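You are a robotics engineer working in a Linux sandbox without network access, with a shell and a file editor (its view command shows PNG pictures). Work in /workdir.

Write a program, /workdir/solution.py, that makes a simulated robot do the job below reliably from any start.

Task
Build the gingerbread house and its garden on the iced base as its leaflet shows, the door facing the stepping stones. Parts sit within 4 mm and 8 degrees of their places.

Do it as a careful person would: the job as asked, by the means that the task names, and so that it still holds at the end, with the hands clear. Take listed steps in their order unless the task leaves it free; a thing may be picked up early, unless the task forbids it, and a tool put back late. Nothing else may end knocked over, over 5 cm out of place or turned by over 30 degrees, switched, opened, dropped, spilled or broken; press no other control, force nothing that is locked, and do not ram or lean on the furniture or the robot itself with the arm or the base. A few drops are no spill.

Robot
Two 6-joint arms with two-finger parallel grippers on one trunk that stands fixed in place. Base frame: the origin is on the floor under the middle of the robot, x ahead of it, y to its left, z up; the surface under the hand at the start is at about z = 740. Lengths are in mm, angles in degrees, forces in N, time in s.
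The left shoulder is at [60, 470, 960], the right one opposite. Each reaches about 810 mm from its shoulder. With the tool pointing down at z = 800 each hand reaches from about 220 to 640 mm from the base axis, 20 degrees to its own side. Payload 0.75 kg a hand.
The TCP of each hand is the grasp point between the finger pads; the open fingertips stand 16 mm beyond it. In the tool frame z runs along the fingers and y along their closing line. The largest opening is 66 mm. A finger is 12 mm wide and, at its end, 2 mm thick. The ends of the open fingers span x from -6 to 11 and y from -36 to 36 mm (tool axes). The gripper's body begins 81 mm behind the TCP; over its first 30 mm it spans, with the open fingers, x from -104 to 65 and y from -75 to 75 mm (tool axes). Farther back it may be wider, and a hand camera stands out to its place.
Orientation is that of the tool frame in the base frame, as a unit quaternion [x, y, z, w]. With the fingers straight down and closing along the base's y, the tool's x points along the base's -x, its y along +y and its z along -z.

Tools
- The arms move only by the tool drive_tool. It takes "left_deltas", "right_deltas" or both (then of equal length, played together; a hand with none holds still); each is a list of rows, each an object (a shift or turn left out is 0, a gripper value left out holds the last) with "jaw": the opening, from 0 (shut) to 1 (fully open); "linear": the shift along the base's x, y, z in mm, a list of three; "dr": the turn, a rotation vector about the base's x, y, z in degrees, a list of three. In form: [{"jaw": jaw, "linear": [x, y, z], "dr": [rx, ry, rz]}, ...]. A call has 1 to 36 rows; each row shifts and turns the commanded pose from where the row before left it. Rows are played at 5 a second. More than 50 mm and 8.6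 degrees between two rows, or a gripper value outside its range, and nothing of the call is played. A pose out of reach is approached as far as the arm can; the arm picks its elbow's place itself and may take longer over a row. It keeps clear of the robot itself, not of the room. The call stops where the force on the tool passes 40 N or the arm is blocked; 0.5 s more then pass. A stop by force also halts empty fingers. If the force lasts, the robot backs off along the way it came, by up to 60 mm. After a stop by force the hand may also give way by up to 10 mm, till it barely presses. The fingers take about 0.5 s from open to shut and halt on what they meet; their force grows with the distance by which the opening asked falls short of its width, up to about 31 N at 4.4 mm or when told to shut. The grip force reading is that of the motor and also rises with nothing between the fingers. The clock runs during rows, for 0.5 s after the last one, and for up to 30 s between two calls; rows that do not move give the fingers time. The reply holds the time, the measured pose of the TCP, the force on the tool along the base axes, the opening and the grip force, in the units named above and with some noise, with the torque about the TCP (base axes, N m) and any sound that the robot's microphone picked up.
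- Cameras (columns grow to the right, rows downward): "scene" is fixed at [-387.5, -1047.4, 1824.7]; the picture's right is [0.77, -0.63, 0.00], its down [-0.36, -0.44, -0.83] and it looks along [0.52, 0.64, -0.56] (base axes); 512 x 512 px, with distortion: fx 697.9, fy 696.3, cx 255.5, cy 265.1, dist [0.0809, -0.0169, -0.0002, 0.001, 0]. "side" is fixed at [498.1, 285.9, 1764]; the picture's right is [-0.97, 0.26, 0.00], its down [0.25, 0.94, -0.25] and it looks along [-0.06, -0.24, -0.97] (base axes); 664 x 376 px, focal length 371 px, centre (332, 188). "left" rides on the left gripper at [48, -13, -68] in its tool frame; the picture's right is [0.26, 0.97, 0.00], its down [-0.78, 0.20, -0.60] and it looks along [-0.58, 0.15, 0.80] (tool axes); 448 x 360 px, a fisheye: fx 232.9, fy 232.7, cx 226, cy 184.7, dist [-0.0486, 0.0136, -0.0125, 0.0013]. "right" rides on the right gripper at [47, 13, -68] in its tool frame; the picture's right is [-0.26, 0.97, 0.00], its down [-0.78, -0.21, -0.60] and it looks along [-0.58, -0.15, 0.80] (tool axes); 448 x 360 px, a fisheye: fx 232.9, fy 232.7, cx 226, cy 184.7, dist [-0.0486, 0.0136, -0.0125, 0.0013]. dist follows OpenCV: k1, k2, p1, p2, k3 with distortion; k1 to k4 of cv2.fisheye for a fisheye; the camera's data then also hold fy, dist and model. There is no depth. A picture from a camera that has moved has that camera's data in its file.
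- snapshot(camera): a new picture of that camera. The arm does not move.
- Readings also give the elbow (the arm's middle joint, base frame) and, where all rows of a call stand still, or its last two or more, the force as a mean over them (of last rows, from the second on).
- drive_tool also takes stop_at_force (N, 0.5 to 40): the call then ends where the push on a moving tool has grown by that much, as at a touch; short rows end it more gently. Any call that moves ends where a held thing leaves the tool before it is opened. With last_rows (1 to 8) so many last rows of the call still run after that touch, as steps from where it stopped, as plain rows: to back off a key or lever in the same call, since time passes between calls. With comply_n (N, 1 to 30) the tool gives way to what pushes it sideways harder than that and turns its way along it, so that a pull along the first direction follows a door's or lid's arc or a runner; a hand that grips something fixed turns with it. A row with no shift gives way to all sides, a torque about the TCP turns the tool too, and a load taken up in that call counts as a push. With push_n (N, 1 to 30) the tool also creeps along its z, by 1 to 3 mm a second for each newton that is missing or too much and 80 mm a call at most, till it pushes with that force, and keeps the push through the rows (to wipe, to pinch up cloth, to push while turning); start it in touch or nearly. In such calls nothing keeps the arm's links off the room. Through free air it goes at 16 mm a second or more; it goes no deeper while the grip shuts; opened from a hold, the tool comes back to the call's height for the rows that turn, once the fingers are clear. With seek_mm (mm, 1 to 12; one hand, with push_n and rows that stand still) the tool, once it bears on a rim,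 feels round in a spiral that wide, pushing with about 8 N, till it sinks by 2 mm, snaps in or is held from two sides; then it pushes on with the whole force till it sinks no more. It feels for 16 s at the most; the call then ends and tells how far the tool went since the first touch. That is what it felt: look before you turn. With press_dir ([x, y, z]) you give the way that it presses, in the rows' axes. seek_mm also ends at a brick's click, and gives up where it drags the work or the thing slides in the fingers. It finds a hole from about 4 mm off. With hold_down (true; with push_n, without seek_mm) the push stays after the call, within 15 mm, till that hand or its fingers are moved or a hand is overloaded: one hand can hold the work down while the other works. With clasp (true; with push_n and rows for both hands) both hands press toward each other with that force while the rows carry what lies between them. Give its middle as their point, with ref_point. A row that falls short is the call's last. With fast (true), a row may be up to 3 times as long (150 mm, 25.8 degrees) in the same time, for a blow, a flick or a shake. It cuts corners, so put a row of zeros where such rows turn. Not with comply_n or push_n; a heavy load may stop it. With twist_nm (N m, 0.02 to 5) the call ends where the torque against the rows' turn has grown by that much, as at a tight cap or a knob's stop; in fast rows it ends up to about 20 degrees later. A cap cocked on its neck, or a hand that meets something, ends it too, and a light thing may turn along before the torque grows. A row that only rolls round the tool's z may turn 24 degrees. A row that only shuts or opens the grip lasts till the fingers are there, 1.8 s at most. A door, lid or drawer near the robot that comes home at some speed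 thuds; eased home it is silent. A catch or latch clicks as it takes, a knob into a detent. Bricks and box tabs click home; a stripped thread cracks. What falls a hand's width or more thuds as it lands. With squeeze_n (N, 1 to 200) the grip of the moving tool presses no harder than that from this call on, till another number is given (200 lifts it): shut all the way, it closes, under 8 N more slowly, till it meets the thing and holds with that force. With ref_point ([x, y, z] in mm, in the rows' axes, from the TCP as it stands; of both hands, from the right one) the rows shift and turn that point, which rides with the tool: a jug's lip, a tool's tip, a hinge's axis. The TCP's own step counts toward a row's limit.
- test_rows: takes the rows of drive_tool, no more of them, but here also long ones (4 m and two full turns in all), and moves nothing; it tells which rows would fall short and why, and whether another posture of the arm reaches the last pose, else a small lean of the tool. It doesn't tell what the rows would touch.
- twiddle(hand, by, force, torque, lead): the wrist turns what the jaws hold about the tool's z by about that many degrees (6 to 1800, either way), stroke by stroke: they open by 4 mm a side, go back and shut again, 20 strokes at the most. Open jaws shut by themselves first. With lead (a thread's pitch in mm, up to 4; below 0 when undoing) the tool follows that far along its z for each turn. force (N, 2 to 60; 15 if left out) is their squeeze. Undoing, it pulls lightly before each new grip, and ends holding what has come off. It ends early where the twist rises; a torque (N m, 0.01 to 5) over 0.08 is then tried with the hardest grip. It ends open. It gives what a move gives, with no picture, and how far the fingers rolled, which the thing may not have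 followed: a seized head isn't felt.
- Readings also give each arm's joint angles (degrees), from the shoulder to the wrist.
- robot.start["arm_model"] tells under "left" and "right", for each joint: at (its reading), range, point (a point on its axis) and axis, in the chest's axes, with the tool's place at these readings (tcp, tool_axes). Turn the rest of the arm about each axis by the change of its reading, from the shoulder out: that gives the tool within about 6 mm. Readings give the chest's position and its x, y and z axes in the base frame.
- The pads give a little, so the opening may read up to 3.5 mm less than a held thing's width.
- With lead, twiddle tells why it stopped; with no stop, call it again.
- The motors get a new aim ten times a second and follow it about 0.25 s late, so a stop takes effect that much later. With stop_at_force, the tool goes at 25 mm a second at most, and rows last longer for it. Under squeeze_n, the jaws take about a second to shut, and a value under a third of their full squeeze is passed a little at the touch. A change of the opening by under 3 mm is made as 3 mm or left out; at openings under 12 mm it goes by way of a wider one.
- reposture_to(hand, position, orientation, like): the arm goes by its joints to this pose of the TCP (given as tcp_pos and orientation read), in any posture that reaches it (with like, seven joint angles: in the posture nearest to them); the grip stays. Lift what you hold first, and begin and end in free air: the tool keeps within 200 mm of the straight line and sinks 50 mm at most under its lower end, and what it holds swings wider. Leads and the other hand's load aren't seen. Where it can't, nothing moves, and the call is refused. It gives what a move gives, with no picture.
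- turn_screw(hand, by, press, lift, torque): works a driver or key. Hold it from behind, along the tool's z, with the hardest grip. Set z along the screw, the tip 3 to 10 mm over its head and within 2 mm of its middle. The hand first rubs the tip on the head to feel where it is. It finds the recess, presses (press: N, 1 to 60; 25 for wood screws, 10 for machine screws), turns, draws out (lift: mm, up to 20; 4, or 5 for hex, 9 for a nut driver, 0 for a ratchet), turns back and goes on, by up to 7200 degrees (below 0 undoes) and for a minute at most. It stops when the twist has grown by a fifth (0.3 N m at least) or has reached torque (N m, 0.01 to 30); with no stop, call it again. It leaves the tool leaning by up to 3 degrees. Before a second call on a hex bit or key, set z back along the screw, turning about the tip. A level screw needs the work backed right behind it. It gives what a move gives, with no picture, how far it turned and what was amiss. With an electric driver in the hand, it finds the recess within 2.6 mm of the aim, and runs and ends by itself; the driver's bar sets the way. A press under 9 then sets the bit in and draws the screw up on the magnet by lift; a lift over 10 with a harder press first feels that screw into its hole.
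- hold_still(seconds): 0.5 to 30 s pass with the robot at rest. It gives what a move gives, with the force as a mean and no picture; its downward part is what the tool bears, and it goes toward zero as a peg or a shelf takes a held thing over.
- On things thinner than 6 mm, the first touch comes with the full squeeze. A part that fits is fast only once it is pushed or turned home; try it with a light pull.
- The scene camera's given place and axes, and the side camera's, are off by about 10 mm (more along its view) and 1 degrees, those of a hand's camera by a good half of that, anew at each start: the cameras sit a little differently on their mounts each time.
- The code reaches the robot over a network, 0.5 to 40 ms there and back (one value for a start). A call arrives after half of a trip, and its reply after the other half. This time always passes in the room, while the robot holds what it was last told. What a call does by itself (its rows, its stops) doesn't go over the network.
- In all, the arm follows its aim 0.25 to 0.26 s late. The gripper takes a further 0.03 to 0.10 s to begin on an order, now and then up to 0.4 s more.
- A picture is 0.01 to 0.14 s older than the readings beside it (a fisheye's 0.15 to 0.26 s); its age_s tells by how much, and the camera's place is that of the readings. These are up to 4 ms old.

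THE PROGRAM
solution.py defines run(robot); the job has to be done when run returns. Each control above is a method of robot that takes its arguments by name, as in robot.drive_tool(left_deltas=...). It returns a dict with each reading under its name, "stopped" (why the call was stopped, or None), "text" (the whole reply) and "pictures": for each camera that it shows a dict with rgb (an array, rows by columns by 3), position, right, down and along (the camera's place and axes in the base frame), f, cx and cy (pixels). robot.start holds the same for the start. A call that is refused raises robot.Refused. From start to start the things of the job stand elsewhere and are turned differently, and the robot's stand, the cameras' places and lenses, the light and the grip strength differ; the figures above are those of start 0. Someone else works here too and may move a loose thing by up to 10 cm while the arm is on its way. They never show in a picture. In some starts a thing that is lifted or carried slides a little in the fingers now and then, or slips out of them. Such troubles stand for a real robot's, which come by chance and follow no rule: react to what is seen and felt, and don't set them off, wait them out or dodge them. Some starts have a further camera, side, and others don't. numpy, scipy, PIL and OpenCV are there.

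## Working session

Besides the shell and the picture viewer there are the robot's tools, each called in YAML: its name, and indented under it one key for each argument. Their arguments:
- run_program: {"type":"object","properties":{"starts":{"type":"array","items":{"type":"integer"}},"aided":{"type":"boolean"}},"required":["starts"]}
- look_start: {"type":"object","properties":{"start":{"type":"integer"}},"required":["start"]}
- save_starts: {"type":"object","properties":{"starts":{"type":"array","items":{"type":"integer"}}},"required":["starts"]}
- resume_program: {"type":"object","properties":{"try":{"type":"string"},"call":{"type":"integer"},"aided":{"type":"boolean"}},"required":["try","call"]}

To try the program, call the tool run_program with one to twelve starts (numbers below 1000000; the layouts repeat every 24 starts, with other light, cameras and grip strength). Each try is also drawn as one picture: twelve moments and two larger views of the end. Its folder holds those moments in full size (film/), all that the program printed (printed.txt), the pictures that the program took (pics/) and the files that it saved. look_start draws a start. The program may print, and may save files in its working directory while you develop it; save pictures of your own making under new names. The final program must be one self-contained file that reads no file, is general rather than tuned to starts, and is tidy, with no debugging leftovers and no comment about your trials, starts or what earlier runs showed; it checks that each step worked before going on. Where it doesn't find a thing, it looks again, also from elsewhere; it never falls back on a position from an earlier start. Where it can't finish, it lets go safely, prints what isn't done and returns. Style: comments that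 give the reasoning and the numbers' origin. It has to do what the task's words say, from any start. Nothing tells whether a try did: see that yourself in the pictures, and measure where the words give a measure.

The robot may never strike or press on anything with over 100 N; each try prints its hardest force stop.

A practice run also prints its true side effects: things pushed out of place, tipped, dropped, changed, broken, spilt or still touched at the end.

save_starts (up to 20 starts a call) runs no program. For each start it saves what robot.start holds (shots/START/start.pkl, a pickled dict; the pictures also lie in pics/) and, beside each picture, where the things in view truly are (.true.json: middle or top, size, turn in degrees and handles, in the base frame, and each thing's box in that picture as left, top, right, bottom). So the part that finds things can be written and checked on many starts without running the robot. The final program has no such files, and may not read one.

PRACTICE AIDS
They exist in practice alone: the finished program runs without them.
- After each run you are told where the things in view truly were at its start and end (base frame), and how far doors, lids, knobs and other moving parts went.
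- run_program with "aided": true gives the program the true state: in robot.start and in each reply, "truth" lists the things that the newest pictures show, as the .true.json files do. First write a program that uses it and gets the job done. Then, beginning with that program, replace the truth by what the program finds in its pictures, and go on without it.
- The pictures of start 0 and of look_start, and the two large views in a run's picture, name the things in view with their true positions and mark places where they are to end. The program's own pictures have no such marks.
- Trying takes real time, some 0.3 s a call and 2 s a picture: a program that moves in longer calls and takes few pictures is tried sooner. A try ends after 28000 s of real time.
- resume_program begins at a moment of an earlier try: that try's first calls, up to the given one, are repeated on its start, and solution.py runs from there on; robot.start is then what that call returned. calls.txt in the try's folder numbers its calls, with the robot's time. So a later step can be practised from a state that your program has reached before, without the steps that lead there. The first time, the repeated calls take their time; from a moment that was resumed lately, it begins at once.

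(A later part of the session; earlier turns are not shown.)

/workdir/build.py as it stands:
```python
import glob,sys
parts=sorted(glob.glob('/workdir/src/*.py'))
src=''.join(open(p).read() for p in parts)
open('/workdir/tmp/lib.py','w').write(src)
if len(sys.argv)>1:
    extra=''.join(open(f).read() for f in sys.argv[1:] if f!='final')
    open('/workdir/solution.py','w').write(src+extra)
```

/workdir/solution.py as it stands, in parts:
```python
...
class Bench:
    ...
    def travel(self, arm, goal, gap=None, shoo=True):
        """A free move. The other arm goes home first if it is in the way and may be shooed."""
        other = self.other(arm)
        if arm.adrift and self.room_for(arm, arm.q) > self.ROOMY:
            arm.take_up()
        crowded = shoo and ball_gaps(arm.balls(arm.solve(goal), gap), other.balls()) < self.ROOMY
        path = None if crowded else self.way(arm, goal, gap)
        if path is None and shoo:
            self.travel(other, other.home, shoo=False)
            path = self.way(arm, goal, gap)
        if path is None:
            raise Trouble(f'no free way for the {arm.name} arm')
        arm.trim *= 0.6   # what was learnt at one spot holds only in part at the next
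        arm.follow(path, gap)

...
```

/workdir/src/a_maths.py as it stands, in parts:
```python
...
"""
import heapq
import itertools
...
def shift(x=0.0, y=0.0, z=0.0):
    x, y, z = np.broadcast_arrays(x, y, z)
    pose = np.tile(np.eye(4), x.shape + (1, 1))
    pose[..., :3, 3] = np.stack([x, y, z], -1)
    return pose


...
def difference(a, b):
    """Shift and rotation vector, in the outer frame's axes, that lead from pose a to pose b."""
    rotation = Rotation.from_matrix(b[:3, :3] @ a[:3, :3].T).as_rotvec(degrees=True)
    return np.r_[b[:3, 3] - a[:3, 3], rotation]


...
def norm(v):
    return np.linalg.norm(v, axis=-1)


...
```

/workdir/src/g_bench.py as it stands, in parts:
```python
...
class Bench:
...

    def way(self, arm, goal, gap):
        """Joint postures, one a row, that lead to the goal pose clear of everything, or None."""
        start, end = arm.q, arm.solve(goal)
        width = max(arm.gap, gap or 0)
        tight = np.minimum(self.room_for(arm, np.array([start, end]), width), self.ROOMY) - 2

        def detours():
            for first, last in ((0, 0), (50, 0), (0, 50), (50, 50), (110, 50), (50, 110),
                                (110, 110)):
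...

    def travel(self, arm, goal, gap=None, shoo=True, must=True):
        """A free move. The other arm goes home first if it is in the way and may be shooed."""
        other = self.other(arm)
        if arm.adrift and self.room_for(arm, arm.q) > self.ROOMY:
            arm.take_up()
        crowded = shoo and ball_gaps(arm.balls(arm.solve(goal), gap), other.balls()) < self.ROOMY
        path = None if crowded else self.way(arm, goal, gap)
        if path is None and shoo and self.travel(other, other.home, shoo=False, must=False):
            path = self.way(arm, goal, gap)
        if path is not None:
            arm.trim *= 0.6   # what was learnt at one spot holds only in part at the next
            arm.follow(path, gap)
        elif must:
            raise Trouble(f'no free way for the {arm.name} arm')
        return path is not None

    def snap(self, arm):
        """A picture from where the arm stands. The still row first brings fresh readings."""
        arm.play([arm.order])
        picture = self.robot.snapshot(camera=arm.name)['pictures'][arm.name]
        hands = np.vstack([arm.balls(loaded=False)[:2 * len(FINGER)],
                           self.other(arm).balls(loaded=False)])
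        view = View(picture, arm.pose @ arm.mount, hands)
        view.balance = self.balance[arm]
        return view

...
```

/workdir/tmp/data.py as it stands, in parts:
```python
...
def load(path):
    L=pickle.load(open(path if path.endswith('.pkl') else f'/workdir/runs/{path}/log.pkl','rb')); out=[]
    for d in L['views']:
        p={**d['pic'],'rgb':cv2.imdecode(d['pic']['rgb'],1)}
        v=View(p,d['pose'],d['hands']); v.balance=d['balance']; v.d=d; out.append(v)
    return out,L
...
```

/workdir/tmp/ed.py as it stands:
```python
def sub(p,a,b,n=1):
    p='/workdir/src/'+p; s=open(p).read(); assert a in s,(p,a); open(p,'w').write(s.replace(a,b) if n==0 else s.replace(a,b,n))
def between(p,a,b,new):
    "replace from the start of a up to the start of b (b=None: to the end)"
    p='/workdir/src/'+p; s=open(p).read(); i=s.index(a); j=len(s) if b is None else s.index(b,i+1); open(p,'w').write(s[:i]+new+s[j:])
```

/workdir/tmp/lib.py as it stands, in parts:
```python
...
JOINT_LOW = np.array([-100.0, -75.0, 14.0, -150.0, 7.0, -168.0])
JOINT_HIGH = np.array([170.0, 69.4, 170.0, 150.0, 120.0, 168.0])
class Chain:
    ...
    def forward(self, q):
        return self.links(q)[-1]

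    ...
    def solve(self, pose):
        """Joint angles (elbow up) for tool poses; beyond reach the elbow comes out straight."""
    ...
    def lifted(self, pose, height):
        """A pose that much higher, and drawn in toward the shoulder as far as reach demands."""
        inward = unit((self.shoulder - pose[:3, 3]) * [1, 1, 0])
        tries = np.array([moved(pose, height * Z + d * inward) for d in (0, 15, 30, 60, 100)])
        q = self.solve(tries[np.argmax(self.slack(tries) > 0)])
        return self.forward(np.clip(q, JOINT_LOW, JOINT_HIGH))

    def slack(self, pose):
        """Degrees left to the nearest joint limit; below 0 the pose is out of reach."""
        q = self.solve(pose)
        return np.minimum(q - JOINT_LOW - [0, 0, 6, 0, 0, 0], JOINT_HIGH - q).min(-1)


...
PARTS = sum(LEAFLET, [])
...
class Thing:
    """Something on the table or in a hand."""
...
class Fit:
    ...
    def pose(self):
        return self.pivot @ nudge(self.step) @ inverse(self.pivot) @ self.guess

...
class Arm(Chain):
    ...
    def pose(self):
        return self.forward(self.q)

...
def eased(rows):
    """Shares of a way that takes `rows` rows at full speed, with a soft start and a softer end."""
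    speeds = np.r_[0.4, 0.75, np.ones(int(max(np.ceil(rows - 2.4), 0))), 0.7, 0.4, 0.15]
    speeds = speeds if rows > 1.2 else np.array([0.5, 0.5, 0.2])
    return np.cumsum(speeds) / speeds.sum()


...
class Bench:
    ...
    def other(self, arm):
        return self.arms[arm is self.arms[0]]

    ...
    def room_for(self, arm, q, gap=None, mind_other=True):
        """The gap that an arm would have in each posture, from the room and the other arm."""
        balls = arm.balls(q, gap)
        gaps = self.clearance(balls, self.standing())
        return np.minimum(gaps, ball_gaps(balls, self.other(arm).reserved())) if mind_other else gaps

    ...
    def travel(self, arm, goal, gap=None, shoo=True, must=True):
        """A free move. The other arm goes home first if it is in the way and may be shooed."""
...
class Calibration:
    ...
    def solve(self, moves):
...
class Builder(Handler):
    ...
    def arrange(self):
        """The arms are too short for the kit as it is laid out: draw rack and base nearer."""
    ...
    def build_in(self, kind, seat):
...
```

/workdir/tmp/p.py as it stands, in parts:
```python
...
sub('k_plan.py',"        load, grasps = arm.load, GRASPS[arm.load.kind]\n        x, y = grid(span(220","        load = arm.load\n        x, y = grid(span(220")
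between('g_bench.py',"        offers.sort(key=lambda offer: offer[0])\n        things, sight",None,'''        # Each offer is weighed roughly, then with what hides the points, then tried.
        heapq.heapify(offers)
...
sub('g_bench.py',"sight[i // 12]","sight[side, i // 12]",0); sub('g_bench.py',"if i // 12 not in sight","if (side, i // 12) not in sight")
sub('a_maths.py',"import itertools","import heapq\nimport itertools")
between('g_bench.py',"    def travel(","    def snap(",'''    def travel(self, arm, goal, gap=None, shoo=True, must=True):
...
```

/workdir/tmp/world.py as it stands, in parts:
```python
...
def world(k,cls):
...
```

```bash
cd /workdir; cat src/l_handle.py src/m_build.py; cat tmp/dbg.py tmp/e16.py tmp/fake2.py tmp/world.py tmp/ed.py
```

```text
# ---------------------------------------------------------------------------------------------
# Handling
# ---------------------------------------------------------------------------------------------

def across(tool, rise=0.7, weight=0.12):
    """A wish for Bench.look: to see what a hand holds from where its own camera cannot."""
    sides = unit(np.outer([1, -1], tool[:3, 1]) + rise * Z)
    return lambda ways, _: weight * angle_between(ways[:, None], sides).min(1)


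def misfit(thing, pose):
    """How far a part is from a pose: mm at its middle, and degrees. A round part may spin."""
    angle = norm(difference(thing.pose, pose)[3:])
    if SOLIDS[thing.kind][0].thick is None:
        angle = angle_between(thing.pose[:3, 2], pose[:3, 2])
    return norm(thing.centre - apply(pose, thing.middle)), angle


class Handler(Planner):
    """Single actions. Each checks its outcome and raises Trouble if that is not as meant."""

    def opening(self, tool, width, things):
        """The widest handy opening that keeps the fingers off the neighbours."""
        gaps = np.minimum(width + np.array([26, 20, 15, 11, 7]), OPEN)
        room = self.clearance(carried(tool, hand_balls(gaps)), things)
        return gaps[np.argmax(room >= min(room[-1] - 0.5, 5))]

    def close_on(self, arm, thing, grasp, width):
        """Go in along the fingers from BACK and shut them. The pads give by up to 3.5 mm."""
        tool, gap = thing.pose @ grasp, arm.gap
        arm.glide(tool @ shift(z=-BACK + 4))
        arm.settle(tool @ shift(z=-BACK + 4))
        arm.glide(tool @ shift(z=-5), 8)
        arm.settle(tool @ shift(z=-5))
        arm.glide(tool, 3)
        arm.settle(tool, 1.0)
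        arm.grip(0)
        if not max(width - 6, 1.5) < arm.gap < width + 2.5:
            arm.grip(gap)
            arm.glide(tool @ shift(z=-BACK))
            raise Trouble(f'the {thing.kind} was missed')
        arm.load, arm.hold, arm.width = thing, inverse(grasp), width

    def let_go(self, arm, gap=None):
        """Take the tension out of the arm, open, and back off along the fingers."""
        gap = gap or self.opening(arm.pose, arm.width, self.standing())
        arm.follow(arm.q[None])
        arm.load = None
        arm.grip(gap)
        arm.glide(arm.pose @ shift(z=-BACK - 8), 7)

    def pick(self, thing, arm, grasp, width, trust=False):
        tool = thing.pose @ grasp
        self.travel(arm, tool @ shift(z=-BACK), self.opening(tool, width, self.standing(thing)))
        fit = self.fit(thing.kind, thing.pose, [self.snap(arm)], [thing], 0.5)
        if fit.match > 0.4 and misfit(thing, fit.pose)[0] < 5:
            thing.pose = fit.pose
        elif fit.count > 15 and not trust:
            raise Trouble(f'the {thing.kind} is no longer where it was')
        self.close_on(arm, thing, grasp, width)
        arm.glide(raised(arm.pose, 24), 6)

    def gauge(self, arm, views):
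        """Measure how the load sits in the hand. It can slide and turn between the pads."""
        kind = arm.load.kind
        spread = np.array([2, 0.8, 2, 5, 5, 5] if kind == 'lollipop' else [2.5, 0.8, 2.5, 1, 4, 1])
        for loose in (1, 3):
            fit = Fit(kind, arm.load.pose, views, spread * [loose, 1, loose, 1, loose, 1],
                      self.standing(), arm.pose @ shift(TIP_X, 0, 8))
            if fit.match > 0.4:
                arm.hold, arm.load.pose = inverse(arm.pose) @ fit.pose, fit.pose
                return True
        return False

    def hand_over(self, giver, seat_costs):
        taker, thing = self.other(giver), giver.load
        self.travel(giver, self.plan_meeting(giver, *self.plan_pass(giver, seat_costs)))
        view = self.look(thing.centre, [taker], wish=across(giver.pose, 0), but=[thing], shoo=False)
        self.gauge(giver, [view, self.snap(giver)])
        grasp, width = self.plan_pass(giver, seat_costs, taker_only=True)
        self.travel(taker, thing.pose @ grasp @ shift(z=-BACK - 15), width + 16, shoo=False)
        self.close_on(taker, thing, grasp, width)
        self.let_go(giver, giver.width + 16)
        taker.check_load()

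    def put_down(self, arm, pose):
        tool = pose @ inverse(arm.hold)
        self.travel(arm, raised(tool, 25))
        self.gauge(arm, [self.snap(arm)])
        arm.glide(raised(pose @ inverse(arm.hold), 4), 6)
        arm.settle(raised(pose @ inverse(arm.hold), 4))
        arm.glide(raised(pose @ inverse(arm.hold), -1.5), 3)
        arm.load.pose = pose
        thing = arm.load
        self.let_go(arm)
        thing.pose = pose

    def sight_base(self, views):
        """Follow the base if it has moved; then take each view's own error out by it."""
        loads = [arm.load for arm in self.arms if arm.load]
        fit = self.fit('base', self.base.pose, views, [self.base])
        if fit.match < 0.4 and fit.count > 30:
            raise Trouble('the base is no longer where it was')
        if fit.count > 30:
            self.place_base(flat(*fit.pose[:2, 3], yaw_of(fit.pose), self.base.pose[2, 3]))
        for view in views:
            fit = Fit('base', self.base.pose, [view], [0.7, 0.7, 0.7, 0.15, 0.15, 0.15],
                      self.standing(self.base) + loads)
            view.pose = self.base.pose @ inverse(fit.pose) @ view.pose

    def lower(self, arm, pose):
        """Lower the load into its seat, in stages. Where it catches, lift it and aim anew.

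        The arm lands within about 0.6 mm of its aim, which is as much as the slots' play.
        """
        load, tool, entry = arm.load, pose @ inverse(arm.hold), ENTRY[arm.load.kind]
        offset, level, catches = np.zeros(6), entry + 4, 0
        while catches < 5:
            stray = 0.45 * np.sqrt(catches) * turn(2, 137.5 * catches)[:3, 0]
            arm.glide(raised(moved(tool, offset + np.r_[stray, 0, 0, 0]), level), 3)
            height = load.pose[2, 3] - pose[2, 3]
            if height < 1.5 or (level < 0 and height < 3):
                return True
            caught = height > level + 2.8 and level < entry
            if caught or height > SLOT_DEPTH:
                error = difference(load.pose, raised(moved(pose, stray), level))
                offset += 0.5 * error * [1, 1, not caught, 1, 1, 1]
            if caught:
                catches += 1
                arm.glide(raised(moved(tool, offset), height + 4), 4)
                level = height - 5
            else:
                level = max(level - 9, -2)
        return False

    def seat(self, arm, seat):
        """Build the load in at its seat on the base."""
        thing, helper = arm.load, self.other(arm)
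        seat = inverse(self.base.pose) @ self.plan_seating(arm, self.base.pose @ seat)[1]
        entry = ENTRY[thing.kind]

        def tool(height):
            return raised(self.base.pose @ seat @ inverse(arm.hold), height)

        # First from above all that is built, in case the base was moved meanwhile.
        top = max(each.centre[2] + 50 for each in [self.base, *self.riders(self.base)])
        self.travel(arm, arm.lifted(tool(0), max(top - (self.base.pose @ seat)[2, 3], entry + 25)))
        self.sight_base([self.snap(arm)])
        self.travel(arm, tool(entry + 14))
        arm.claim = arm.solve(np.array([tool(0), tool(0) @ shift(z=-BACK)]))
        target = apply(self.base.pose @ seat, PART_BALLS[thing.kind][:, :3]) + entry * Z
        view = self.look(target, [helper], wish=across(tool(0)), but=[thing], shoo=False)
        for _ in range(5):
            views = [view or self.snap(helper), self.snap(arm)]
            self.sight_base(views)
            self.gauge(arm, views)
            view = None
            if self.lower(arm, self.base.pose @ seat):
                views = [self.snap(helper), self.snap(arm)]
                self.sight_base(views)
                self.gauge(arm, views)
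                off, angle = misfit(thing, self.base.pose @ seat)
                if off < 2.5 and angle < 5:
                    break
            arm.glide(raised(arm.pose, entry + 14 - (arm.pose - tool(0))[2, 3]), 5)
        else:
            raise Trouble(f'the {thing.kind} does not go in')
        self.let_go(arm)
        arm.claim = None
        thing.seat, thing.pose = seat, self.base.pose @ seat
        return [self.snap(helper), self.snap(arm)]

    def drag(self, holder, step):
        """Wedge the shut fingertips into a free slot and draw the holder along with them."""
        arm, tool = self.plan_drag(holder, step)
        self.travel(arm, tool @ shift(z=-BACK), 0)
        fit = self.fit(holder.kind, holder.pose, [self.snap(arm)], [holder], 0.5)
        if fit.match < 0.3:
            raise Trouble(f'the {holder.kind} is no longer where it was')
        tool = fit.pose @ inverse(holder.pose) @ tool
        arm.glide(raised(tool, 9))
        arm.settle(raised(tool, 9), 0.9)
        arm.glide(raised(tool, -12), 4)   # the tips wedge some 5 mm deep, under about 5 N
        start, lead = arm.pose, np.zeros(3)
        if start[2, 3] < tool[2, 3] - 1:
            for share in [*np.linspace(0, 1, int(norm(step) / 20) + 2)[1:], 1, 1]:
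                goal = moved(tool, share * step)
                arm.play([arm.order_for(arm.solve(raised(moved(goal, lead), -12)))])
                # The soft arm trails by some 25 mm; the order leads it by as much.
                lead = np.clip(lead + 0.5 * (goal - arm.pose)[:3, 3] * [1, 1, 0], -40, 40)
        self.shift_holder(holder, moved(holder.pose, (arm.pose - start)[:3, 3] * [1, 1, 0]))
        arm.follow(arm.q[None])
        arm.glide(raised(arm.pose, 30), 6)

    def shift_holder(self, holder, pose):
        for thing in self.riders(holder):
            thing.pose = pose @ inverse(holder.pose) @ thing.pose
        holder.pose = pose


# ---------------------------------------------------------------------------------------------
# The job
# ---------------------------------------------------------------------------------------------

class Builder(Handler):
    def prepare(self):
        for arm in sorted(self.arms, key=lambda arm: -abs(arm.pose[1, 3])):
            self.travel(arm, arm.home, shoo=False)
        self.calibrate(4)
        self.survey()
        self.rack_place = Thing('rack', self.rack.pose)

    def inspect(self, thing):
        """A close look at a loose part, to bring its pose up to date."""
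        wish = across(thing.pose, 1.0) if thing.kind in PLATES else from_side(Z)
        view = self.look(apply(thing.pose, PART_BALLS[thing.kind][:, :3]), wish=wish, but=[thing])
        fit = self.fit(thing.kind, thing.pose, [view], [thing])
        if fit.match > 0.45:
            thing.pose = fit.pose
            return
        self.things.remove(thing)
        thing.pose = self.search(thing.kind, [view])
        self.things.append(thing)

    def take(self, things, seat_costs):
        plan = self.plan_pick(things, seat_costs)
        if plan:
            self.inspect(plan[0])
            plan = self.plan_pick(plan[:1], seat_costs)
        if not plan:
            raise Trouble(f'no {things[0].kind} is in reach')
        self.pick(*plan, trust=True)
        return plan[1]

    def arrange(self):
        """The arms are too short for the kit as it is laid out: draw rack and base nearer."""
        for holder, costs in ((self.rack, self.rack_costs), (self.base, self.base_costs)):
            keep_off = [self.rack_place]
            for _ in range(8):
                step, hits = self.plan_site(holder, costs(), keep_off * (holder is self.base))
                if not norm(step):
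                    break
                if hits:
                    lane = [Thing(holder.kind, moved(holder.pose, share * step))
                            for share in (0.5, 1, 1.15)]
                    arm = self.take(hits[:1], {arm: 0 * GRASPS[hits[0].kind].costs for arm in self.arms})
                    self.put_down(arm, self.plan_put_down(arm, None, keep_off + lane))
                    continue
                self.drag(holder, step)
                self.find_holder(holder)

    def find_holder(self, holder):
        if holder is self.base:
            self.calibration.base_moved()
            self.calibrate(3)
        else:
            views = [self.look(apply(holder.pose, [x, 0, 30]), distances=(220, 260, 300))
                     for x in (-60, 60)]
            self.shift_holder(holder, self.fit(holder.kind, holder.pose, views, [holder], 2).pose)

    def build_in(self, kind, seat):
        for _ in range(6):
            seat_costs = self.seat_costs(kind, seat)
            arm = next((arm for arm in self.arms if arm.load), None)
            arm = arm or self.take(self.loose(kind), seat_costs)
            if np.isfinite(self.plan_seating(arm, self.base.pose @ seat)[0]):
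                return self.seat(arm, seat)
            if kind in PLATES:
                self.hand_over(arm, seat_costs)
            else:
                self.put_down(arm, self.plan_put_down(arm, seat_costs, [self.rack_place]))
        raise Trouble('too many')


# ---- development only ----
import pickle, time, traceback, os
np.set_printoptions(precision=2,suppress=True,linewidth=170)
NOTE=open('note.txt','w'); T0=time.time(); VIEWS=[]; MOVES=[]; NOW={'t':0,'calls':0,'wait':0}
def say(*a): print('[%4.0f %4.0f %3d]'%(time.time()-T0,NOW['t'],len(VIEWS)),*a,file=NOTE,flush=True)
class Spy:
    def __init__(s,r): s.r=r; s.start=r.start; s.Refused=r.Refused
    def __getattr__(s,n):
        def f(**kw):
            t=time.time(); r=getattr(s.r,n)(**kw); NOW['wait']+=time.time()-t; NOW['calls']+=1; NOW['t']=r.get('t',NOW['t']); NOW['last']=r
            if r.get('stopped'): say('STOP',r['stopped'])
            return r
        return f
def wrap_method(cls,name):
    def deco(g):
        f=getattr(cls,name); setattr(cls,name,lambda s,*a,**k:g(f,s,*a,**k))
    return deco
@wrap_method(Bench,'snap')
def _(f,s,arm):
    v=f(s,arm); v.index=len(VIEWS); r=NOW['last']; p=r['pictures'][arm.name]
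    VIEWS.append(dict(pic={**p,'rgb':cv2.imencode('.png',p['rgb'])[1]},pose=v.pose,hands=v.hands,balance=v.balance,arm=arm.name,reading=arm.reading,zero=arm.zero,mount=arm.mount,truth=r.get('truth'),
        things=[(t.kind,t.pose.copy(),t.seat is not None,any(a.load is t for a in s.arms)) for t in s.things],call=NOW['calls'],t=NOW['t']))
    return v
@wrap_method(Arm,'follow')
def _(f,s,path,*a,**k):
    q0=s.q; f(s,path,*a,**k); MOVES.append((s.name,q0,path[-1],s.q,s.trim.copy(),np.diff(np.vstack([q0,path]),axis=0)[-1],len(path)))
def finish():
    pickle.dump(dict(views=VIEWS,moves=MOVES),open('log.pkl','wb')); say('end; waited %.0f cpu %.0f calls %d'%(NOW['wait'],time.process_time(),NOW['calls']))


import base64
def trace(cls,name,show=lambda s,a,r:''):
    @wrap_method(cls,name)
    def _(f,s,*a,**k):
        try: r=f(s,*a,**k)
        except Trouble as e: say(name,'TROUBLE',e); raise
        t=show(s,a,r)
        if t is not None: say(name,t)
        return r
def tinfo(t): return '%s %s'%(t.kind,t.centre.round())
trace(Handler,'pick',lambda s,a,r:'%s %s tilt %.0f gap %.1f slack %.0f'%(tinfo(a[0]),a[1].name,angle_between(a[1].pose[:3,2],-Z),a[1].gap,a[1].slack(a[1].pose)))
trace(Handler,'hand_over',lambda s,a,r:'%s'%s.other(a[0]).pose[:3,3].round()); trace(Handler,'put_down',lambda s,a,r:a[1][:3,3].round()); trace(Handler,'drag',lambda s,a,r:'%s %s'%(tinfo(a[0]),a[1]))
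trace(Builder,'find_holder',lambda s,a,r:'%s %.0f'%(tinfo(a[0]),yaw_of(a[0].pose)))
LASTFIT=[]
@wrap_method(Fit,'__init__')
def _(f,s,*a,**k): f(s,*a,**k); LASTFIT.append(s); del LASTFIT[:-6]
def finfo(f): return 'm%.2f n%d step %s'%(f.match,f.count,f.step.round(1))
trace(Handler,'gauge',lambda s,a,r:finfo(LASTFIT[-1])+' doubt %s'%LASTFIT[-1].doubt.round(1))
trace(Handler,'sight_base',lambda s,a,r:' | '.join('m%.2f n%d %s'%(f.match,f.count,f.step[:3].round(1)) for f in LASTFIT[-1-len(a[0]):]))
trace(Builder,'inspect',lambda s,a,r:tinfo(a[0])+finfo(LASTFIT[-1]))
@wrap_method(Handler,'close_on')
def _(f,s,arm,thing,grasp,width):
    say('pregrasp',finfo(LASTFIT[-1])); f(s,arm,thing,grasp,width); say('closed',arm.gap,difference(np.eye(4),inverse(thing.pose@grasp)@arm.pose).round(1))
LOW=[]
@wrap_method(Handler,'lower')
def _(f,s,arm,pose):
    LOW.append(pose); say('lower',arm.load.kind,arm.name,'tilt %.0f slack %.0f'%(angle_between(arm.pose[:3,2],-Z),arm.slack(arm.pose)))
    try: return f(s,arm,pose)
    finally: LOW.clear()
@wrap_method(Arm,'glide')
def _(f,s,goal,*a,**k):
    f(s,goal,*a,**k)
    if LOW: say('    aim',(inverse(LOW[0])@goal@s.hold)[:3,3].round(1),'at',difference(np.eye(4),inverse(LOW[0])@s.load.pose).round(1))
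@wrap_method(Surveyor,'confirm')
def _(f,s,fit):
    r=f(s,fit); say('confirm',fit.thing.kind,fit.thing.centre,round(fit.match,2),r and round(r.match,2)); return r
def save_state(b):
    rb=b.robot; b.robot=None
    for a in b.arms: a.robot=None
    pickle.dump(b,open('state_%d.pkl'%NOW['calls'],'wb')); b.robot=rb; say('STATE',NOW['calls'])
    for a in b.arms: a.robot=rb
def run(robot):
    b=Builder(Spy(robot))
    try:
        b.prepare(); say('surveyed',[tinfo(t) for t in b.things]); b.arrange()
        for kind,seat in PARTS:
            say('=====',kind); v=b.build_in(kind,seat)
            t=[t for t in b.things if t.seat is not None and norm(t.seat[:3,3]-seat[:3,3])<1][0]
            b.sight_base(v); f=b.fit(kind,t.pose,v,[t]); say('SEATED',finfo(f))
    except Exception: say(traceback.format_exc()); b.snap(b.arms[0])
    finish()
# kinematic stand-in with perfect perception: checks that planning and paths work
import pickle,sys,numpy as np,os,time,traceback
from world import *
import lib as S
class R:
    class Refused(Exception): pass
    def __init__(s,k):
        s.start=pickle.load(open(f'/workdir/shots/{k}/start.pkl','rb')); s.r=dict(s.start); s.T={n:S.Arm(s,n).pose for n in('left','right')}; s.rows=0
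    def out(s,n):
        T=s.T[n]; s.r.update({n+'_tcp_pos':T[:3,3],n+'_orientation':S.Rotation.from_matrix(T[:3,:3]).as_quat(),n+'_joint angles':np.insert(S.Chain(n).solve(T),2,0),'stopped':None}); return dict(s.r)
    def reposture_to(s,hand,**k): return s.out(hand)
    def drive_tool(s,**k):
        for n in s.T:
            if n+'_deltas' in k:
                for row in k[n+'_deltas']:
                    s.T[n]=S.moved(s.T[n],np.r_[row['linear'],row['dr']]); s.rows+=1
                    if 'jaw' in row: s.r[n+'_finger_gap']=row['jaw']*66 or s.width
                s.rows+=2.5
                return s.out(n)
    def snapshot(s,camera): return {'pictures':s.start['pictures']}
class F:
    def __init__(s,kind,guess,views,*a,**k): s.pose=guess; s.match=1; s.count=100; s.thing=Thing(kind,guess); s.views=views
S.Fit=F; S.Arm.order_for=lambda s,q,lead=0: s.forward(q); S.Builder.calibrate=lambda s,n:None
import world as W; W.R0=R
def wrapm(name,g):
    f=getattr(S.Builder,name); setattr(S.Builder,name,lambda s,*a,**k:(g(s,*a),f(s,*a,**k))[1])
wrapm('close_on',lambda s,arm,t,g,w:setattr(s.robot,'width',w-1))
wrapm('pick',lambda s,t,arm,*a:print(t.kind[:4]+':'+arm.name[0].upper(),end='',flush=True))
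wrapm('hand_over',lambda s,*a:print('~',end='')); wrapm('put_down',lambda s,*a:print('_',end=' ')); wrapm('drag',lambda s,h,st:(setattr(s.robot,'width',0),print(h.kind,st[:2],end=' ')))
wrapm('seat',lambda s,arm,seat:print('>%s%.0f'%(arm.name[0].upper(),s.plan_seating(arm,s.base.pose@seat)[0]),end=' '))
if __name__=='__main__':
  for k in map(int,sys.argv[1:]):
    t0=time.time(); b=world(k,S.Builder); b.rack_place=Thing('rack',b.rack.pose); print(k,end=' ')
    try:
        for arm in sorted(b.arms,key=lambda a:-abs(a.pose[1,3])): b.travel(arm,arm.home,shoo=False)
        b.arrange()
        for kind,seat in PARTS: b.build_in(kind,seat)
    except Trouble as e: print('TROUBLE',e,[(f.name,f.lineno) for f in traceback.extract_tb(e.__traceback__)][1:],end=' ')
    print('| %.0f s sim, %.0f cpu'%(b.robot.rows*.2,time.time()-t0))
from data import *
import sys,time
BLOCK={0:(400,-177,0),2:(442,-238,3),4:(353,-218,-33),6:(456,-231,-1),8:(443,-334,1),10:(412,-330,22),12:(483,-226,1),14:(472,-230,7),18:(446,-443,-2),20:(372,-302,17),22:(452,-166,-1),1:(494,-179,-21),3:(450,-222,0),5:(451,-176,0),7:(491,-289,-1),9:(454,-292,-3),11:(464,-231,0),13:(399,-274,-4),15:(446,-330,0),17:(420,-247,-3),19:(455,-307,4),21:(457,-232,-2),23:(464,-282,7),16:(450,-330,0)}
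class R0:
    def __init__(s,k): s.start=pickle.load(open(f'/workdir/shots/{k}/start.pkl','rb'))
def world(k,cls):
    b=cls(R0(k)); T=true_things(start_truth(k)); b.base=T[0]; b.floor=TABLE; b.far_end=np.inf
    for t in T:
        if t.kind=='lollipop': t.pose=flat(*t.raw['centre'][:2],t.raw['yaw'])@shift(0,-20,0)@RESTS['lollipop'][0]
    w=sorted([t for t in T if t.kind=='wall'],key=lambda t:t.pose[0,3])[0]
    b.rack=Thing('rack',flat(*w.pose[:2,3],yaw_of(w.pose)+90)); b.left_end=b.rack.centre[1]+125
    B=flat(*BLOCK[k]); st=STEM.get(k,(300,-300))
    b.things=T+[b.rack,Thing('block',B),Thing('candy stick',B@shift(27.5,0,24.5)@turn(0,90)),Thing('cap',B@shift(-18,-68,20)),Thing('stem',flat(*st,0))]
    return b
def slide(b,h,step):
    for t in b.riders(h)+[h]: t.pose=moved(t.pose,step)
def sub(p,a,b,n=1):
    p='/workdir/src/'+p; s=open(p).read(); assert a in s,(p,a); open(p,'w').write(s.replace(a,b) if n==0 else s.replace(a,b,n))
def between(p,a,b,new):
    "replace from the start of a up to the start of b (b=None: to the end)"
    p='/workdir/src/'+p; s=open(p).read(); i=s.index(a); j=len(s) if b is None else s.index(b,i+1); open(p,'w').write(s[:i]+new+s[j:])
```

View /workdir/start0/pics/000_side.png

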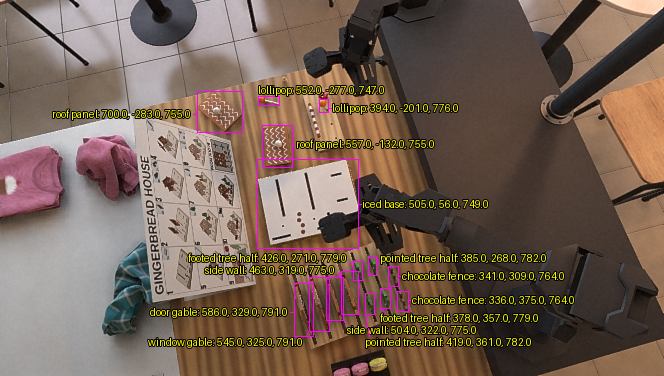

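```bash
cd /workdir; cat tmp/data.py tmp/pl3.py; ls runs | tail -30 | tr '\n' ' '; du -sh runs; df -h /workdir | tail -1
```

```text
from vt1 import *
def load(path):
    L=pickle.load(open(path if path.endswith('.pkl') else f'/workdir/runs/{path}/log.pkl','rb')); out=[]
    for d in L['views']:
        p={**d['pic'],'rgb':cv2.imdecode(d['pic']['rgb'],1)}
        v=View(p,d['pose'],d['hands']); v.balance=d['balance']; v.d=d; out.append(v)
    return out,L
def label(im,t):
    im=np.ascontiguousarray(im); cv2.putText(im,str(t),(4,14),0,.5,(0,255,255),1,cv2.LINE_AA); return im
def bgr(v): return np.uint8(v.rgb[...,::-1])
NAMES={'iced base':'base','side wall':'wall','footed tree half':'footed tree','pointed tree half':'pointed tree','door gable':'door gable','window gable':'window gable','chocolate fence':'fence','lollipop':'lollipop','roof panel':'roof'}
def true_things(tr,G=np.eye(4)):
    out=[]
    for t in tr:
        k=NAMES[t['name']]; th=Thing(k,np.eye(4)); th.raw=t
        th.pose=G@flat(*t['centre'][:2],t['yaw'],t['centre'][2])@shift(*-th.middle); out.append(th)
    return out
def start_truth(k):
    import glob
    best={}
    for f in glob.glob(f'/workdir/shots/{k%24}/pics/*.true.json'):
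        T=json.load(open(f))['things']
        if len(T)>len(best): best=T
    return best
def scene(run,k):
    V,L=load(f'{run}_start{k}'); tr=start_truth(k); mine=[t for t in V[-1].d['things'] if t[0]=='base'][0][1]
    G=mine@inverse(true_things(tr)[0].pose); return V,true_things(tr,G),G
def recal(V):
    "early views get the final calibration"
    for v in V:
        last=[w for w in V if w.d['arm']==v.d['arm']][-1].d
        v.pose=Chain(v.d['arm']).forward(v.d['reading']+last['zero'])@last['mount']; v.balance=last['balance']
def mosaic(views,level=TABLE,cell=1.6,others=(),f=lambda v:v.rgb[...,::-1]):
    xs,ys=span(150,860,cell),span(-600,560,cell)
    ground=np.stack(np.broadcast_arrays(xs[::-1,None],ys[::-1],level),-1); tot=1e-9; acc=0
    for v in views:
        c=ground[::4,::4]; w=((v.eye[2]-level)*250/norm(c-v.eye)**2)**4*v.shows(c.reshape(-1,3),others).reshape(c.shape[:2])
        w,px=(cv2.warpAffine(np.float32(a),np.eye(2,3)*4,ground.shape[1::-1],borderMode=cv2.BORDER_REPLICATE) for a in (w,v.project(c)))
        w=w**2; tot=tot+w[...,None]; acc=acc+w[...,None]*sample(np.ascontiguousarray(f(v)),px)
    return np.uint8(acc/tot)
STEM={k:(860-2*(y-356*(k//3)),560-2*(x-581*(k%3))) for k,(x,y) in enumerate([(441,189),(883,237),(1419,286),(406,459),(1010,438),(1560,603),(285,986),(1045,823),(1614,964),(452,1331),(1016,1172),(1578,1318)])}
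def zoom(v,im,P,r=20,k=4):
    p=v.project(np.array([P],float))[0]; return cv2.resize(cv2.getRectSubPix(im,(2*r,2*r),(float(p[0]),float(p[1]))),None,fx=k,fy=k,interpolation=cv2.INTER_NEAREST)
from fake2 import *
k=int(sys.argv[1]); b=world(k,S.Builder); b.rack_place=Thing('rack',b.rack.pose)
try:
    for arm in sorted(b.arms,key=lambda a:-abs(a.pose[1,3])): b.travel(arm,arm.home,shoo=False)
    b.arrange()
    for kind,seat in PARTS: b.build_in(kind,seat)
except Trouble as e:
    tb=e.__traceback__
    while tb.tb_next: tb=tb.tb_next
    L=tb.tb_frame.f_locals; print(e,len(L['offers']),len(L['good']),[a.pose[:3,3].round() for a in b.arms])
    for c,a,p in L['good'][:4]: print(c,p[:3,3],a.solve(p).round(),b.room_for(a,a.q),b.room_for(a,a.solve(p),66),a.q.round())
017_start0 018_start0 018_start1 018_start2 018_start3 019_start0 020_start0 020_start1 020_start10 020_start11 020_start2 020_start3 020_start4 020_start5 020_start6 020_start7 020_start8 020_start9 021_start12 021_start13 021_start14 021_start15 021_start16 021_start17 021_start18 021_start19 021_start20 021_start21 021_start22 021_start23 705M	runs
/dev/vda        252G  2.3G   79G   3% /
```

```bash
cd /workdir; python3 build.py; cd tmp; cat > pl4.py <<'EOF'
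from fake2 import *
def why(b,arm,goal,gap):
    w=max(arm.gap,gap or 0)
    print('\n arm',arm.name,arm.load and arm.load.kind,'from',arm.pose[:3,3].round(),'to',goal[:3,3].round(),'slack',arm.slack(goal).round(1),'other',b.other(arm).pose[:3,3].round(),b.other(arm).claim is not None)
    for name,qs in (('direct',[arm.q,arm.solve(goal)]),('lift',[arm.q,arm.solve(arm.lifted(arm.pose,110)),arm.solve(arm.lifted(goal,110)),arm.solve(goal)])):
        fine=np.vstack([np.linspace(a,c,8) for a,c in zip(qs[:-1],qs[1:])])
        print(name,'room',b.room_for(arm,fine,w,False).round()); print(name,'both',b.room_for(arm,fine,w).round())
for k in map(int,sys.argv[1:]):
  b=world(k,S.Builder); b.rack_place=Thing('rack',b.rack.pose)
  try:
    for arm in sorted(b.arms,key=lambda a:-abs(a.pose[1,3])): b.travel(arm,arm.home,shoo=False)
    b.arrange()
    for kind,seat in PARTS: b.build_in(kind,seat)
  except Trouble as e:
    tb=e.__traceback__
    while tb.tb_next: tb=tb.tb_next
    L=tb.tb_frame.f_locals; print(e)
    if 'goal' in L: why(b,L['arm'],L['goal'],L['gap'])
EOF
(python3 pl4.py 5 10 12 18 > a.txt &  python3 pl4.py 6 7 9 11 13 > b.txt; wait); cat a.txt b.txt
```

```text
loll:L_ loll:L_ base [-220.   20.] wall:L>L0 wall:L>L0 wind:L>L0 door:L>L0 roof:R>R1 roof:R_ roof:L>L0 cand:R>R5 foot:L>L2 foot:L>L1 poin:L>L3 poin:L>L3 stem:R>R1 loll:L>L1 no free way for the left arm

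 arm left lollipop from [282. 310. 781.] to [268. 174. 916.] slack 40.8 other [ 300. -300. 1000.] False
direct room [17. 18. 27. 16. 20. 30. 30. 30.]
direct both [17. 18. 27. 16. 20. 30. 30. 30.]
lift room [17. 19. 20. 20. 22. 30. 30. 30. 30. 30. 30. 30. 30. 30. 30. 30. 30. 30. 30. 30. 30. 30. 30. 30.]
lift both [17. 19. 20. 20. 22. 30. 30. 30. 30. 30. 30. 30. 30. 30. 30. 30. 30. 30. 30. 30. 30. 30. 30. 30.]
loll:L_ base [-200.   40.] wall:L>L1 wall:L>L2 wind:L>L1 door:L>L1 roof:R>R1 roof:R>R2 cand:R>R2 foot:L>L8 foot:L>L4 poin:L~>R1 no free way for the right arm

 arm right pointed tree from [517. -31. 855.] to [ 342. -120.  928.] slack 46.1 other [500.  37. 912.] False
direct room [30. 30. 30. 30. 30. 30. 30. 30.]
direct both [21. 30. 30. 30. 30. 30. 30. 30.]
lift room [30. 30. 30. 30. 30. 30. 30. 30. 30. 30. 30. 30. 30. 30. 30. 30. 30. 30. 30. 30. 30. 30. 30. 30.]
lift both [21. 16. 13. 10. 16. 20. 26. 29. 29. 30. 30. 30. 30. 30. 30. 30. 30. 30. 30. 30. 30. 30. 30. 30.]
rack [-140.    0.] loll:L_ base [-240.    0.] wall:L>L0 wall:L>L1 wind:L>L1 door:L>L0 roof:R>R1 roof:R_ roof:R>R3 cand:R>R3 foot:L>L3 foot:L>L2 poin:L~>R1 no free way for the right arm

 arm right pointed tree from [ 295. -205.  851.] to [369. -58. 928.] slack 46.0 other [ 243. -153.  912.] False
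direct room [30. 30. 30. 30. 30. 30. 30. 30.]
direct both [ 30.  27.  30.  23.  18.  23.   4. -13.]
lift room [30. 30. 30. 30. 30. 30. 30. 30. 30. 30. 30. 30. 30. 30. 30. 30. 30. 30. 30. 30. 30. 30. 30. 30.]
lift both [ 30.  23.  18.  12.  12.  17.  21.  28.  28.  30.  30.  30.  30.  30.  30.  30.  30.  30.  30.  25.  13.   3.  -7. -13.]
rack [-140.    0.] wall:R>R2 wall:R>R2 wind:R>R4 door:L~>R1 roof:R>R1 roof:R>R2 cand:R>R2 foot:R>R2 foot:R>R1 poin:R>R4 poin:L~no free way for the right arm

 arm right None from [218. -63. 912.] to [288. -62. 902.] slack 47.6 other [270.  -0. 880.] False
direct room [30. 30. 30. 30. 30. 30. 30. 30.]
direct both [30. 30. 30. 30. 15. 30. 30. 12.]
lift room [30. 30. 30. 30. 30. 30. 30. 30. 30. 30. 30. 30. 30. 30. 30. 30. 30. 30. 30. 30. 30. 30. 30. 30.]
lift both [30. 30. 30. 30. 30. 30. 30. 30. 30. 18. 16. 26. 30. 29. 21.  7.  7. 11. 17. 13.  4.  1.  4. 12.]
stem:R_ base [-180.   60.] wall:L>L0 wall:L>L1 wind:L>L0 door:L>L0 roof:R>R1 roof:R_ roof:L>L0 cand:R>R5 foot:L>L2 foot:L>L1 no free way for the left arm

 arm left footed tree from [305.   1. 937.] to [305.   1. 804.] slack 29.1 other [279. -62. 868.] False
direct room [30. 30. 30. 30. 30. 30. 30. 14.]
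direct both [22.  9. -1. -5. -2.  7. 20. 14.]
lift room [30. 30. 30. 30. 30. 30. 30. 30. 30. 30. 30. 30. 30. 30. 30. 30. 30. 30. 30. 30. 30. 30. 30. 14.]
lift both [22. 30. 30. 30. 30. 30. 30. 30. 30. 30. 30. 30. 30. 29. 20.  6.  6. -2. -6. -4.  2. 11. 21. 14.]
rack [-100.    0.] base [-180.   20.] wall:L>L1 wall:L>L1 wind:L>L0 door:L>L2 roof:R>R2 roof:R>R1 cand:R>R2 foot:L>L1 foot:L>L5 poin:L>L4 poin:L>L5 stem:R>R2 loll:R>R1 loll:R>R2 cap:R>R2 fenc:L~>R2 no free way for the right arm

 arm right fence from [ 295. -118.  935.] to [ 295. -118.  802.] slack 21.1 other [ 300.  300. 1000.] False
direct room [30. 30. 30. 30. 30. 19. 15. 14.]
direct both [30. 30. 30. 30. 30. 19. 15. 14.]
lift room [30. 30. 30. 30. 30. 30. 30. 30. 30. 30. 30. 30. 30. 30. 30. 30. 30. 30. 30. 30. 24. 16. 16. 14.]
lift both [30. 30. 30. 30. 30. 30. 30. 30. 30. 30. 30. 30. 30. 30. 30. 30. 30. 30. 30. 30. 24. 16. 16. 14.]
rack [-100.    0.] base [-100.    0.] wall:L>L2 wall:L>L1 wind:L>L3 door:L>L1 roof:R>R1 roof:R_ roof:R>R2 cand:R>R2 foot:L>L2 foot:L>L1 poin:L>L4 poin:L>L3 stem:R>R2 loll:R>R7 loll:R>R4 cap:R>R2 fenc:L>L3 no free way for the left arm

 arm left fence from [468.  70. 937.] to [468.  70. 804.] slack 13.8 other [ 300. -300. 1000.] False
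direct room [30. 30. 30. 30. 25. 14. 14. 14.]
direct both [30. 30. 30. 30. 25. 14. 14. 14.]
lift room [30. 30. 30. 30. 30. 30. 30. 30. 30. 30. 30. 30. 30. 30. 30. 30. 30. 30. 30. 30. 20. 14. 14. 14.]
lift both [30. 30. 30. 30. 30. 30. 30. 30. 30. 30. 30. 30. 30. 30. 30. 30. 30. 30. 30. 30. 20. 14. 14. 14.]
loll:R_ roof:R_ base [-200.   20.] wall:L>L1 wall:L>L1 wind:L>L0 door:L>L1 roof:R>R2 roof:R>R3 cand:R>R2 foot:L>L2 foot:L>L4 poin:L>L3 poin:L>L4 stem:R>R1 loll:R>R2 loll:R_ loll:R>R1 cap:R>R2 no free way for the right arm

 arm right cap from [404. -39. 923.] to [404. -39. 823.] slack 20.6 other [265. -55. 894.] False
direct room [30. 30. 30. 30. 30. 24. 15.  1.]
direct both [30. 30. 30. 30. 30. 24. 15.  1.]
lift room [30. 30. 30. 30. 30. 30. 30. 30. 30. 30. 30. 30. 30. 30. 30. 30. 30. 30. 30. 30. 30. 26. 15.  1.]
lift both [30. 30. 30. 30. 30. 30. 30. 30. 30. 30. 30. 30. 30. 30. 30. 30. 30. 30. 30. 30. 30. 26. 15.  1.]
rack [-120.    0.] loll:R_ base [-180.   20.] wall:L>L2 wall:L>L1 wind:L>L6 door:L>L1 roof:R>R0 roof:R>R1 cand:R>R1 foot:L>L3 foot:L>L1 poin:L>L5 poin:L>L4 stem:R>R2 loll:R>R6 no free way for the right arm

 arm right lollipop from [412.  12. 911.] to [421.  24. 829.] slack 5.8 other [359.  72. 828.] False
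direct room [27. 21. 16. 13. 10. 10. 10. 10.]
direct both [27. 19. 14.  6. -1. -3.  1. -2.]
lift room [27. 30. 30. 30. 30. 30. 30. 30. 30. 30. 30. 30. 30. 30. 30. 30. 30. 30. 24. 16. 12.  9. 10. 10.]
lift both [27. 30. 30. 30. 30. 30. 30. 30. 30. 30. 30. 30. 30. 30. 30. 30. 30. 30. 24. 16.  9. -0. -0. -2.]
```

```bash
cd /workdir/tmp; cat > p1.py <<'EOF'
from ed import *
between('g_bench.py','    def way(','    def travel(','''    def detours(self, arm, goal):
        """Lists of postures through which a way may lead, the plainest first."""
        def off(pose, up, back):
            return [arm.solve(arm.lifted(pose @ shift(z=-back), up))] if up or back else []

        ends = [(0, 0), (50, 0), (0, 50), (110, 0), (50, 70)]
        for first, last in sorted(itertools.product(ends, ends), key=np.sum):
            yield off(arm.pose, *first) + off(goal, *last)
        random = np.random.default_rng(0)
        for spread in np.linspace(0, 1, 24):
            first, last = (off(pose, random.uniform(10, 90), random.uniform(0, 70))[0]
                           for pose in (arm.pose, goal))
            middle = (first + last) / 2 + random.normal(size=6) * 25 * spread
            middle[:3] += (arm.solve(arm.home) - middle)[:3] * random.uniform(0.3, 1)
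            yield [first, np.clip(middle, JOINT_LOW, JOINT_HIGH), last]

    def way(self, arm, goal, gap, roomy):
        """Joint postures, one a row, that lead to the goal pose clear of everything, or None.

        Near its ends, where it is slow, a way may be as tight as those ends are.
        """
        start, end = arm.q, arm.solve(goal)
        width = max(arm.gap, gap or 0)
        tight = self.room_for(arm, np.array([start, end]), width) - 2.5
        for corners in self.detours(arm, goal):
            corners = np.array([start, *corners, end])
            fine = np.vstack([np.linspace(a, b, int(np.abs(b - a).max() / 2) + 2)[:-1]
                              for a, b in zip(corners[:-1], corners[1:])] + [end])
            poses = arm.forward(fine)
            shifts = norm(np.diff(poses[:, :3, 3], axis=0))
            turns = np.degrees(norm(np.diff(poses[:, :3, :3], axis=0).reshape(-1, 9)) / np.sqrt(2))
            gone = np.r_[0, np.cumsum(np.maximum(shifts, 2 * turns))]
            leeway = 0.25 * np.maximum(np.array([gone, gone[-1] - gone]) - 45, 0)
            needed = np.minimum(roomy, (tight[:, None] + leeway).min(0))
            if all((self.room_for(arm, fine[k::5], width) >= needed[k::5]).all()
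                   for k in (0, 2, 4) if k < len(fine)):
                pace = np.interp(needed[1:], (6, self.ROOMY), (0.3, 1))
                rows = np.max([shifts / 44, turns / 7.6, np.abs(np.diff(fine, axis=0)).max(1) / 10],
                              axis=0)
                rows = np.r_[0, np.cumsum(rows / pace + 1e-6)]
                at = eased(rows[-1]) * rows[-1]
                return np.transpose([np.interp(at, rows, joint) for joint in fine.T])
        return None

''')
sub('g_bench.py','''        path = None if crowded else self.way(arm, goal, gap)
        if path is None and shoo and self.travel(other, other.home, shoo=False, must=False):
            path = self.way(arm, goal, gap)
''','''        path = None if crowded else self.way(arm, goal, gap, self.ROOMY)
        if path is None and shoo:
            self.send_home(other)
            path = self.way(arm, goal, gap, self.ROOMY)
        if path is None and must:
            path = self.way(arm, goal, gap, self.ROOMY / 2)
''')
sub('g_bench.py','''    def snap(self, arm):''','''    def send_home(self, arm):
        if norm(difference(arm.pose, arm.home)) > 25:
            self.travel(arm, arm.home, shoo=False)

    def snap(self, arm):''')
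sub('g_bench.py','''        if path is None and shoo:
            self.send_home(other)
''','''        if path is None and shoo:
            with contextlib.suppress(Trouble):
                self.send_home(other)
''')
sub('a_maths.py','import heapq','import contextlib\nimport heapq')
EOF
python3 p1.py; cd ..; python3 build.py; cd tmp; (python3 pl4.py 5 10 12 18 14 19 > a.txt &  python3 pl4.py 6 7 9 11 13 8 > b.txt; wait); cat a.txt b.txt
```

```text
loll:L_ loll:L_ base [-220.   20.] wall:L>L0 wall:L>L0 wind:L>L0 door:L>L0 roof:R>R1 roof:R_ roof:L>L0 cand:R>R5 foot:L>L2 foot:L>L1 poin:L>L3 poin:L>L3 stem:R>R1 loll:L>L1 loll:L>L5 cap:R>R1 fenc:L>L2 fenc:L>L1 fenc:L>L1 loll:L_ base [-200.   40.] wall:L>L1 wall:L>L2 wind:L>L1 door:L>L1 roof:R>R1 roof:R>R2 cand:R>R2 foot:L>L8 foot:L>L4 poin:L~>R1 poin:L~>R2 stem:R>R1 loll:L>L2 loll:R_ loll:R>R1 cap:R>R0 fenc:L>L1 fenc:L>L3 fenc:L>L2 rack [-140.    0.] loll:L_ base [-240.    0.] wall:L>L0 wall:L>L1 wind:L>L1 door:L>L0 roof:R>R1 roof:R_ roof:R>R3 cand:R>R3 foot:L>L3 foot:L>L2 poin:L~>R1 poin:L>L5 stem:R>R1 loll:L>L2 loll:R>R1 cap:R>R1 fenc:L>L1 fenc:L>L2 fenc:L>L2 rack [-140.    0.] wall:R>R2 wall:R>R2 wind:R>R4 door:L~>R1 roof:R>R1 roof:R>R2 cand:R>R2 foot:R>R2 foot:R>R1 poin:R>R4 poin:L~>R5 stem:R>R1 loll:R>R2 loll:R_ loll:R>R1 cap:R>R1 fenc:R>R4 fenc:R>R1 fenc:R>R1 roof:R_ base [-220.    0.] wall:L>L0 wall:L>L1 wind:L>L0 door:L>L0 roof:R>R1 roof:R_ roof:L>L1 cand:R>R3 foot:L>L3 foot:L>L2 poin:L>L5 poin:L>L3 stem:R>R1 loll:R>R3 loll:R_ loll:R>R1 cap:R>R1 fenc:L>L1 fenc:L>L1 fenc:L>L2 loll:R_ loll:R_ base [-220.   20.] wall:L>L1 wall:L>L2 wind:L>L1 door:L>L1 roof:R>R0 roof:R_ roof:R>R1 cand:R>R2 foot:L>L9 foot:L>L4 poin:L~>R1 poin:L~>R2 stem:R>R1 loll:R>R2 loll:R>R3 cap:R>R0 fenc:L>L1 fenc:L>L3 fenc:L>L2 stem:R_ base [-180.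   60.] wall:L>L0 wall:L>L1 wind:L>L0 door:L>L0 roof:R>R1 roof:R_ roof:L>L0 cand:R>R5 foot:L>L2 foot:L>L1 poin:L>L3 poin:L>L2 stem:R>R1 loll:L>L2 loll:R>R3 cap:R>R1 fenc:L>L1 fenc:L>L1 fenc:L>L1 rack [-100.    0.] base [-180.   20.] wall:L>L1 wall:L>L1 wind:L>L0 door:L>L2 roof:R>R2 roof:R>R1 cand:R>R2 foot:L>L1 foot:L>L5 poin:L>L4 poin:L>L5 stem:R>R2 loll:R>R1 loll:R>R2 cap:R>R2 fenc:L~>R2 fenc:L~>R5 fenc:L~>R2 rack [-100.    0.] base [-100.    0.] wall:L>L2 wall:L>L1 wind:L>L3 door:L>L1 roof:R>R1 roof:R_ roof:R>R2 cand:R>R2 foot:L>L2 foot:L>L1 poin:L>L4 poin:L>L3 stem:R>R2 loll:R>R7 loll:R>R4 cap:R>R2 fenc:L>L3 fenc:L>L1 fenc:L>L1 loll:R_ roof:R_ base [-200.   20.] wall:L>L1 wall:L>L1 wind:L>L0 door:L>L1 roof:R>R2 roof:R>R3 cand:R>R2 foot:L>L2 foot:L>L4 poin:L>L3 poin:L>L4 stem:R>R1 loll:R>R2 loll:R_ loll:R>R1 cap:R>R2 no place to look from
rack [-120.    0.] loll:R_ base [-180.   20.] wall:L>L2 wall:L>L1 wind:L>L6 door:L>L1 roof:R>R0 roof:R>R1 cand:R>R1 foot:L>L3 foot:L>L1 poin:L>L5 poin:L>L4 stem:R>R2 loll:R>R6 loll:R>R4 cap:R>R1 fenc:L>L4 fenc:L>L1 fenc:L>L1 rack [-140.    0.] roof:R_ loll:Rno free spot for the lollipop
```

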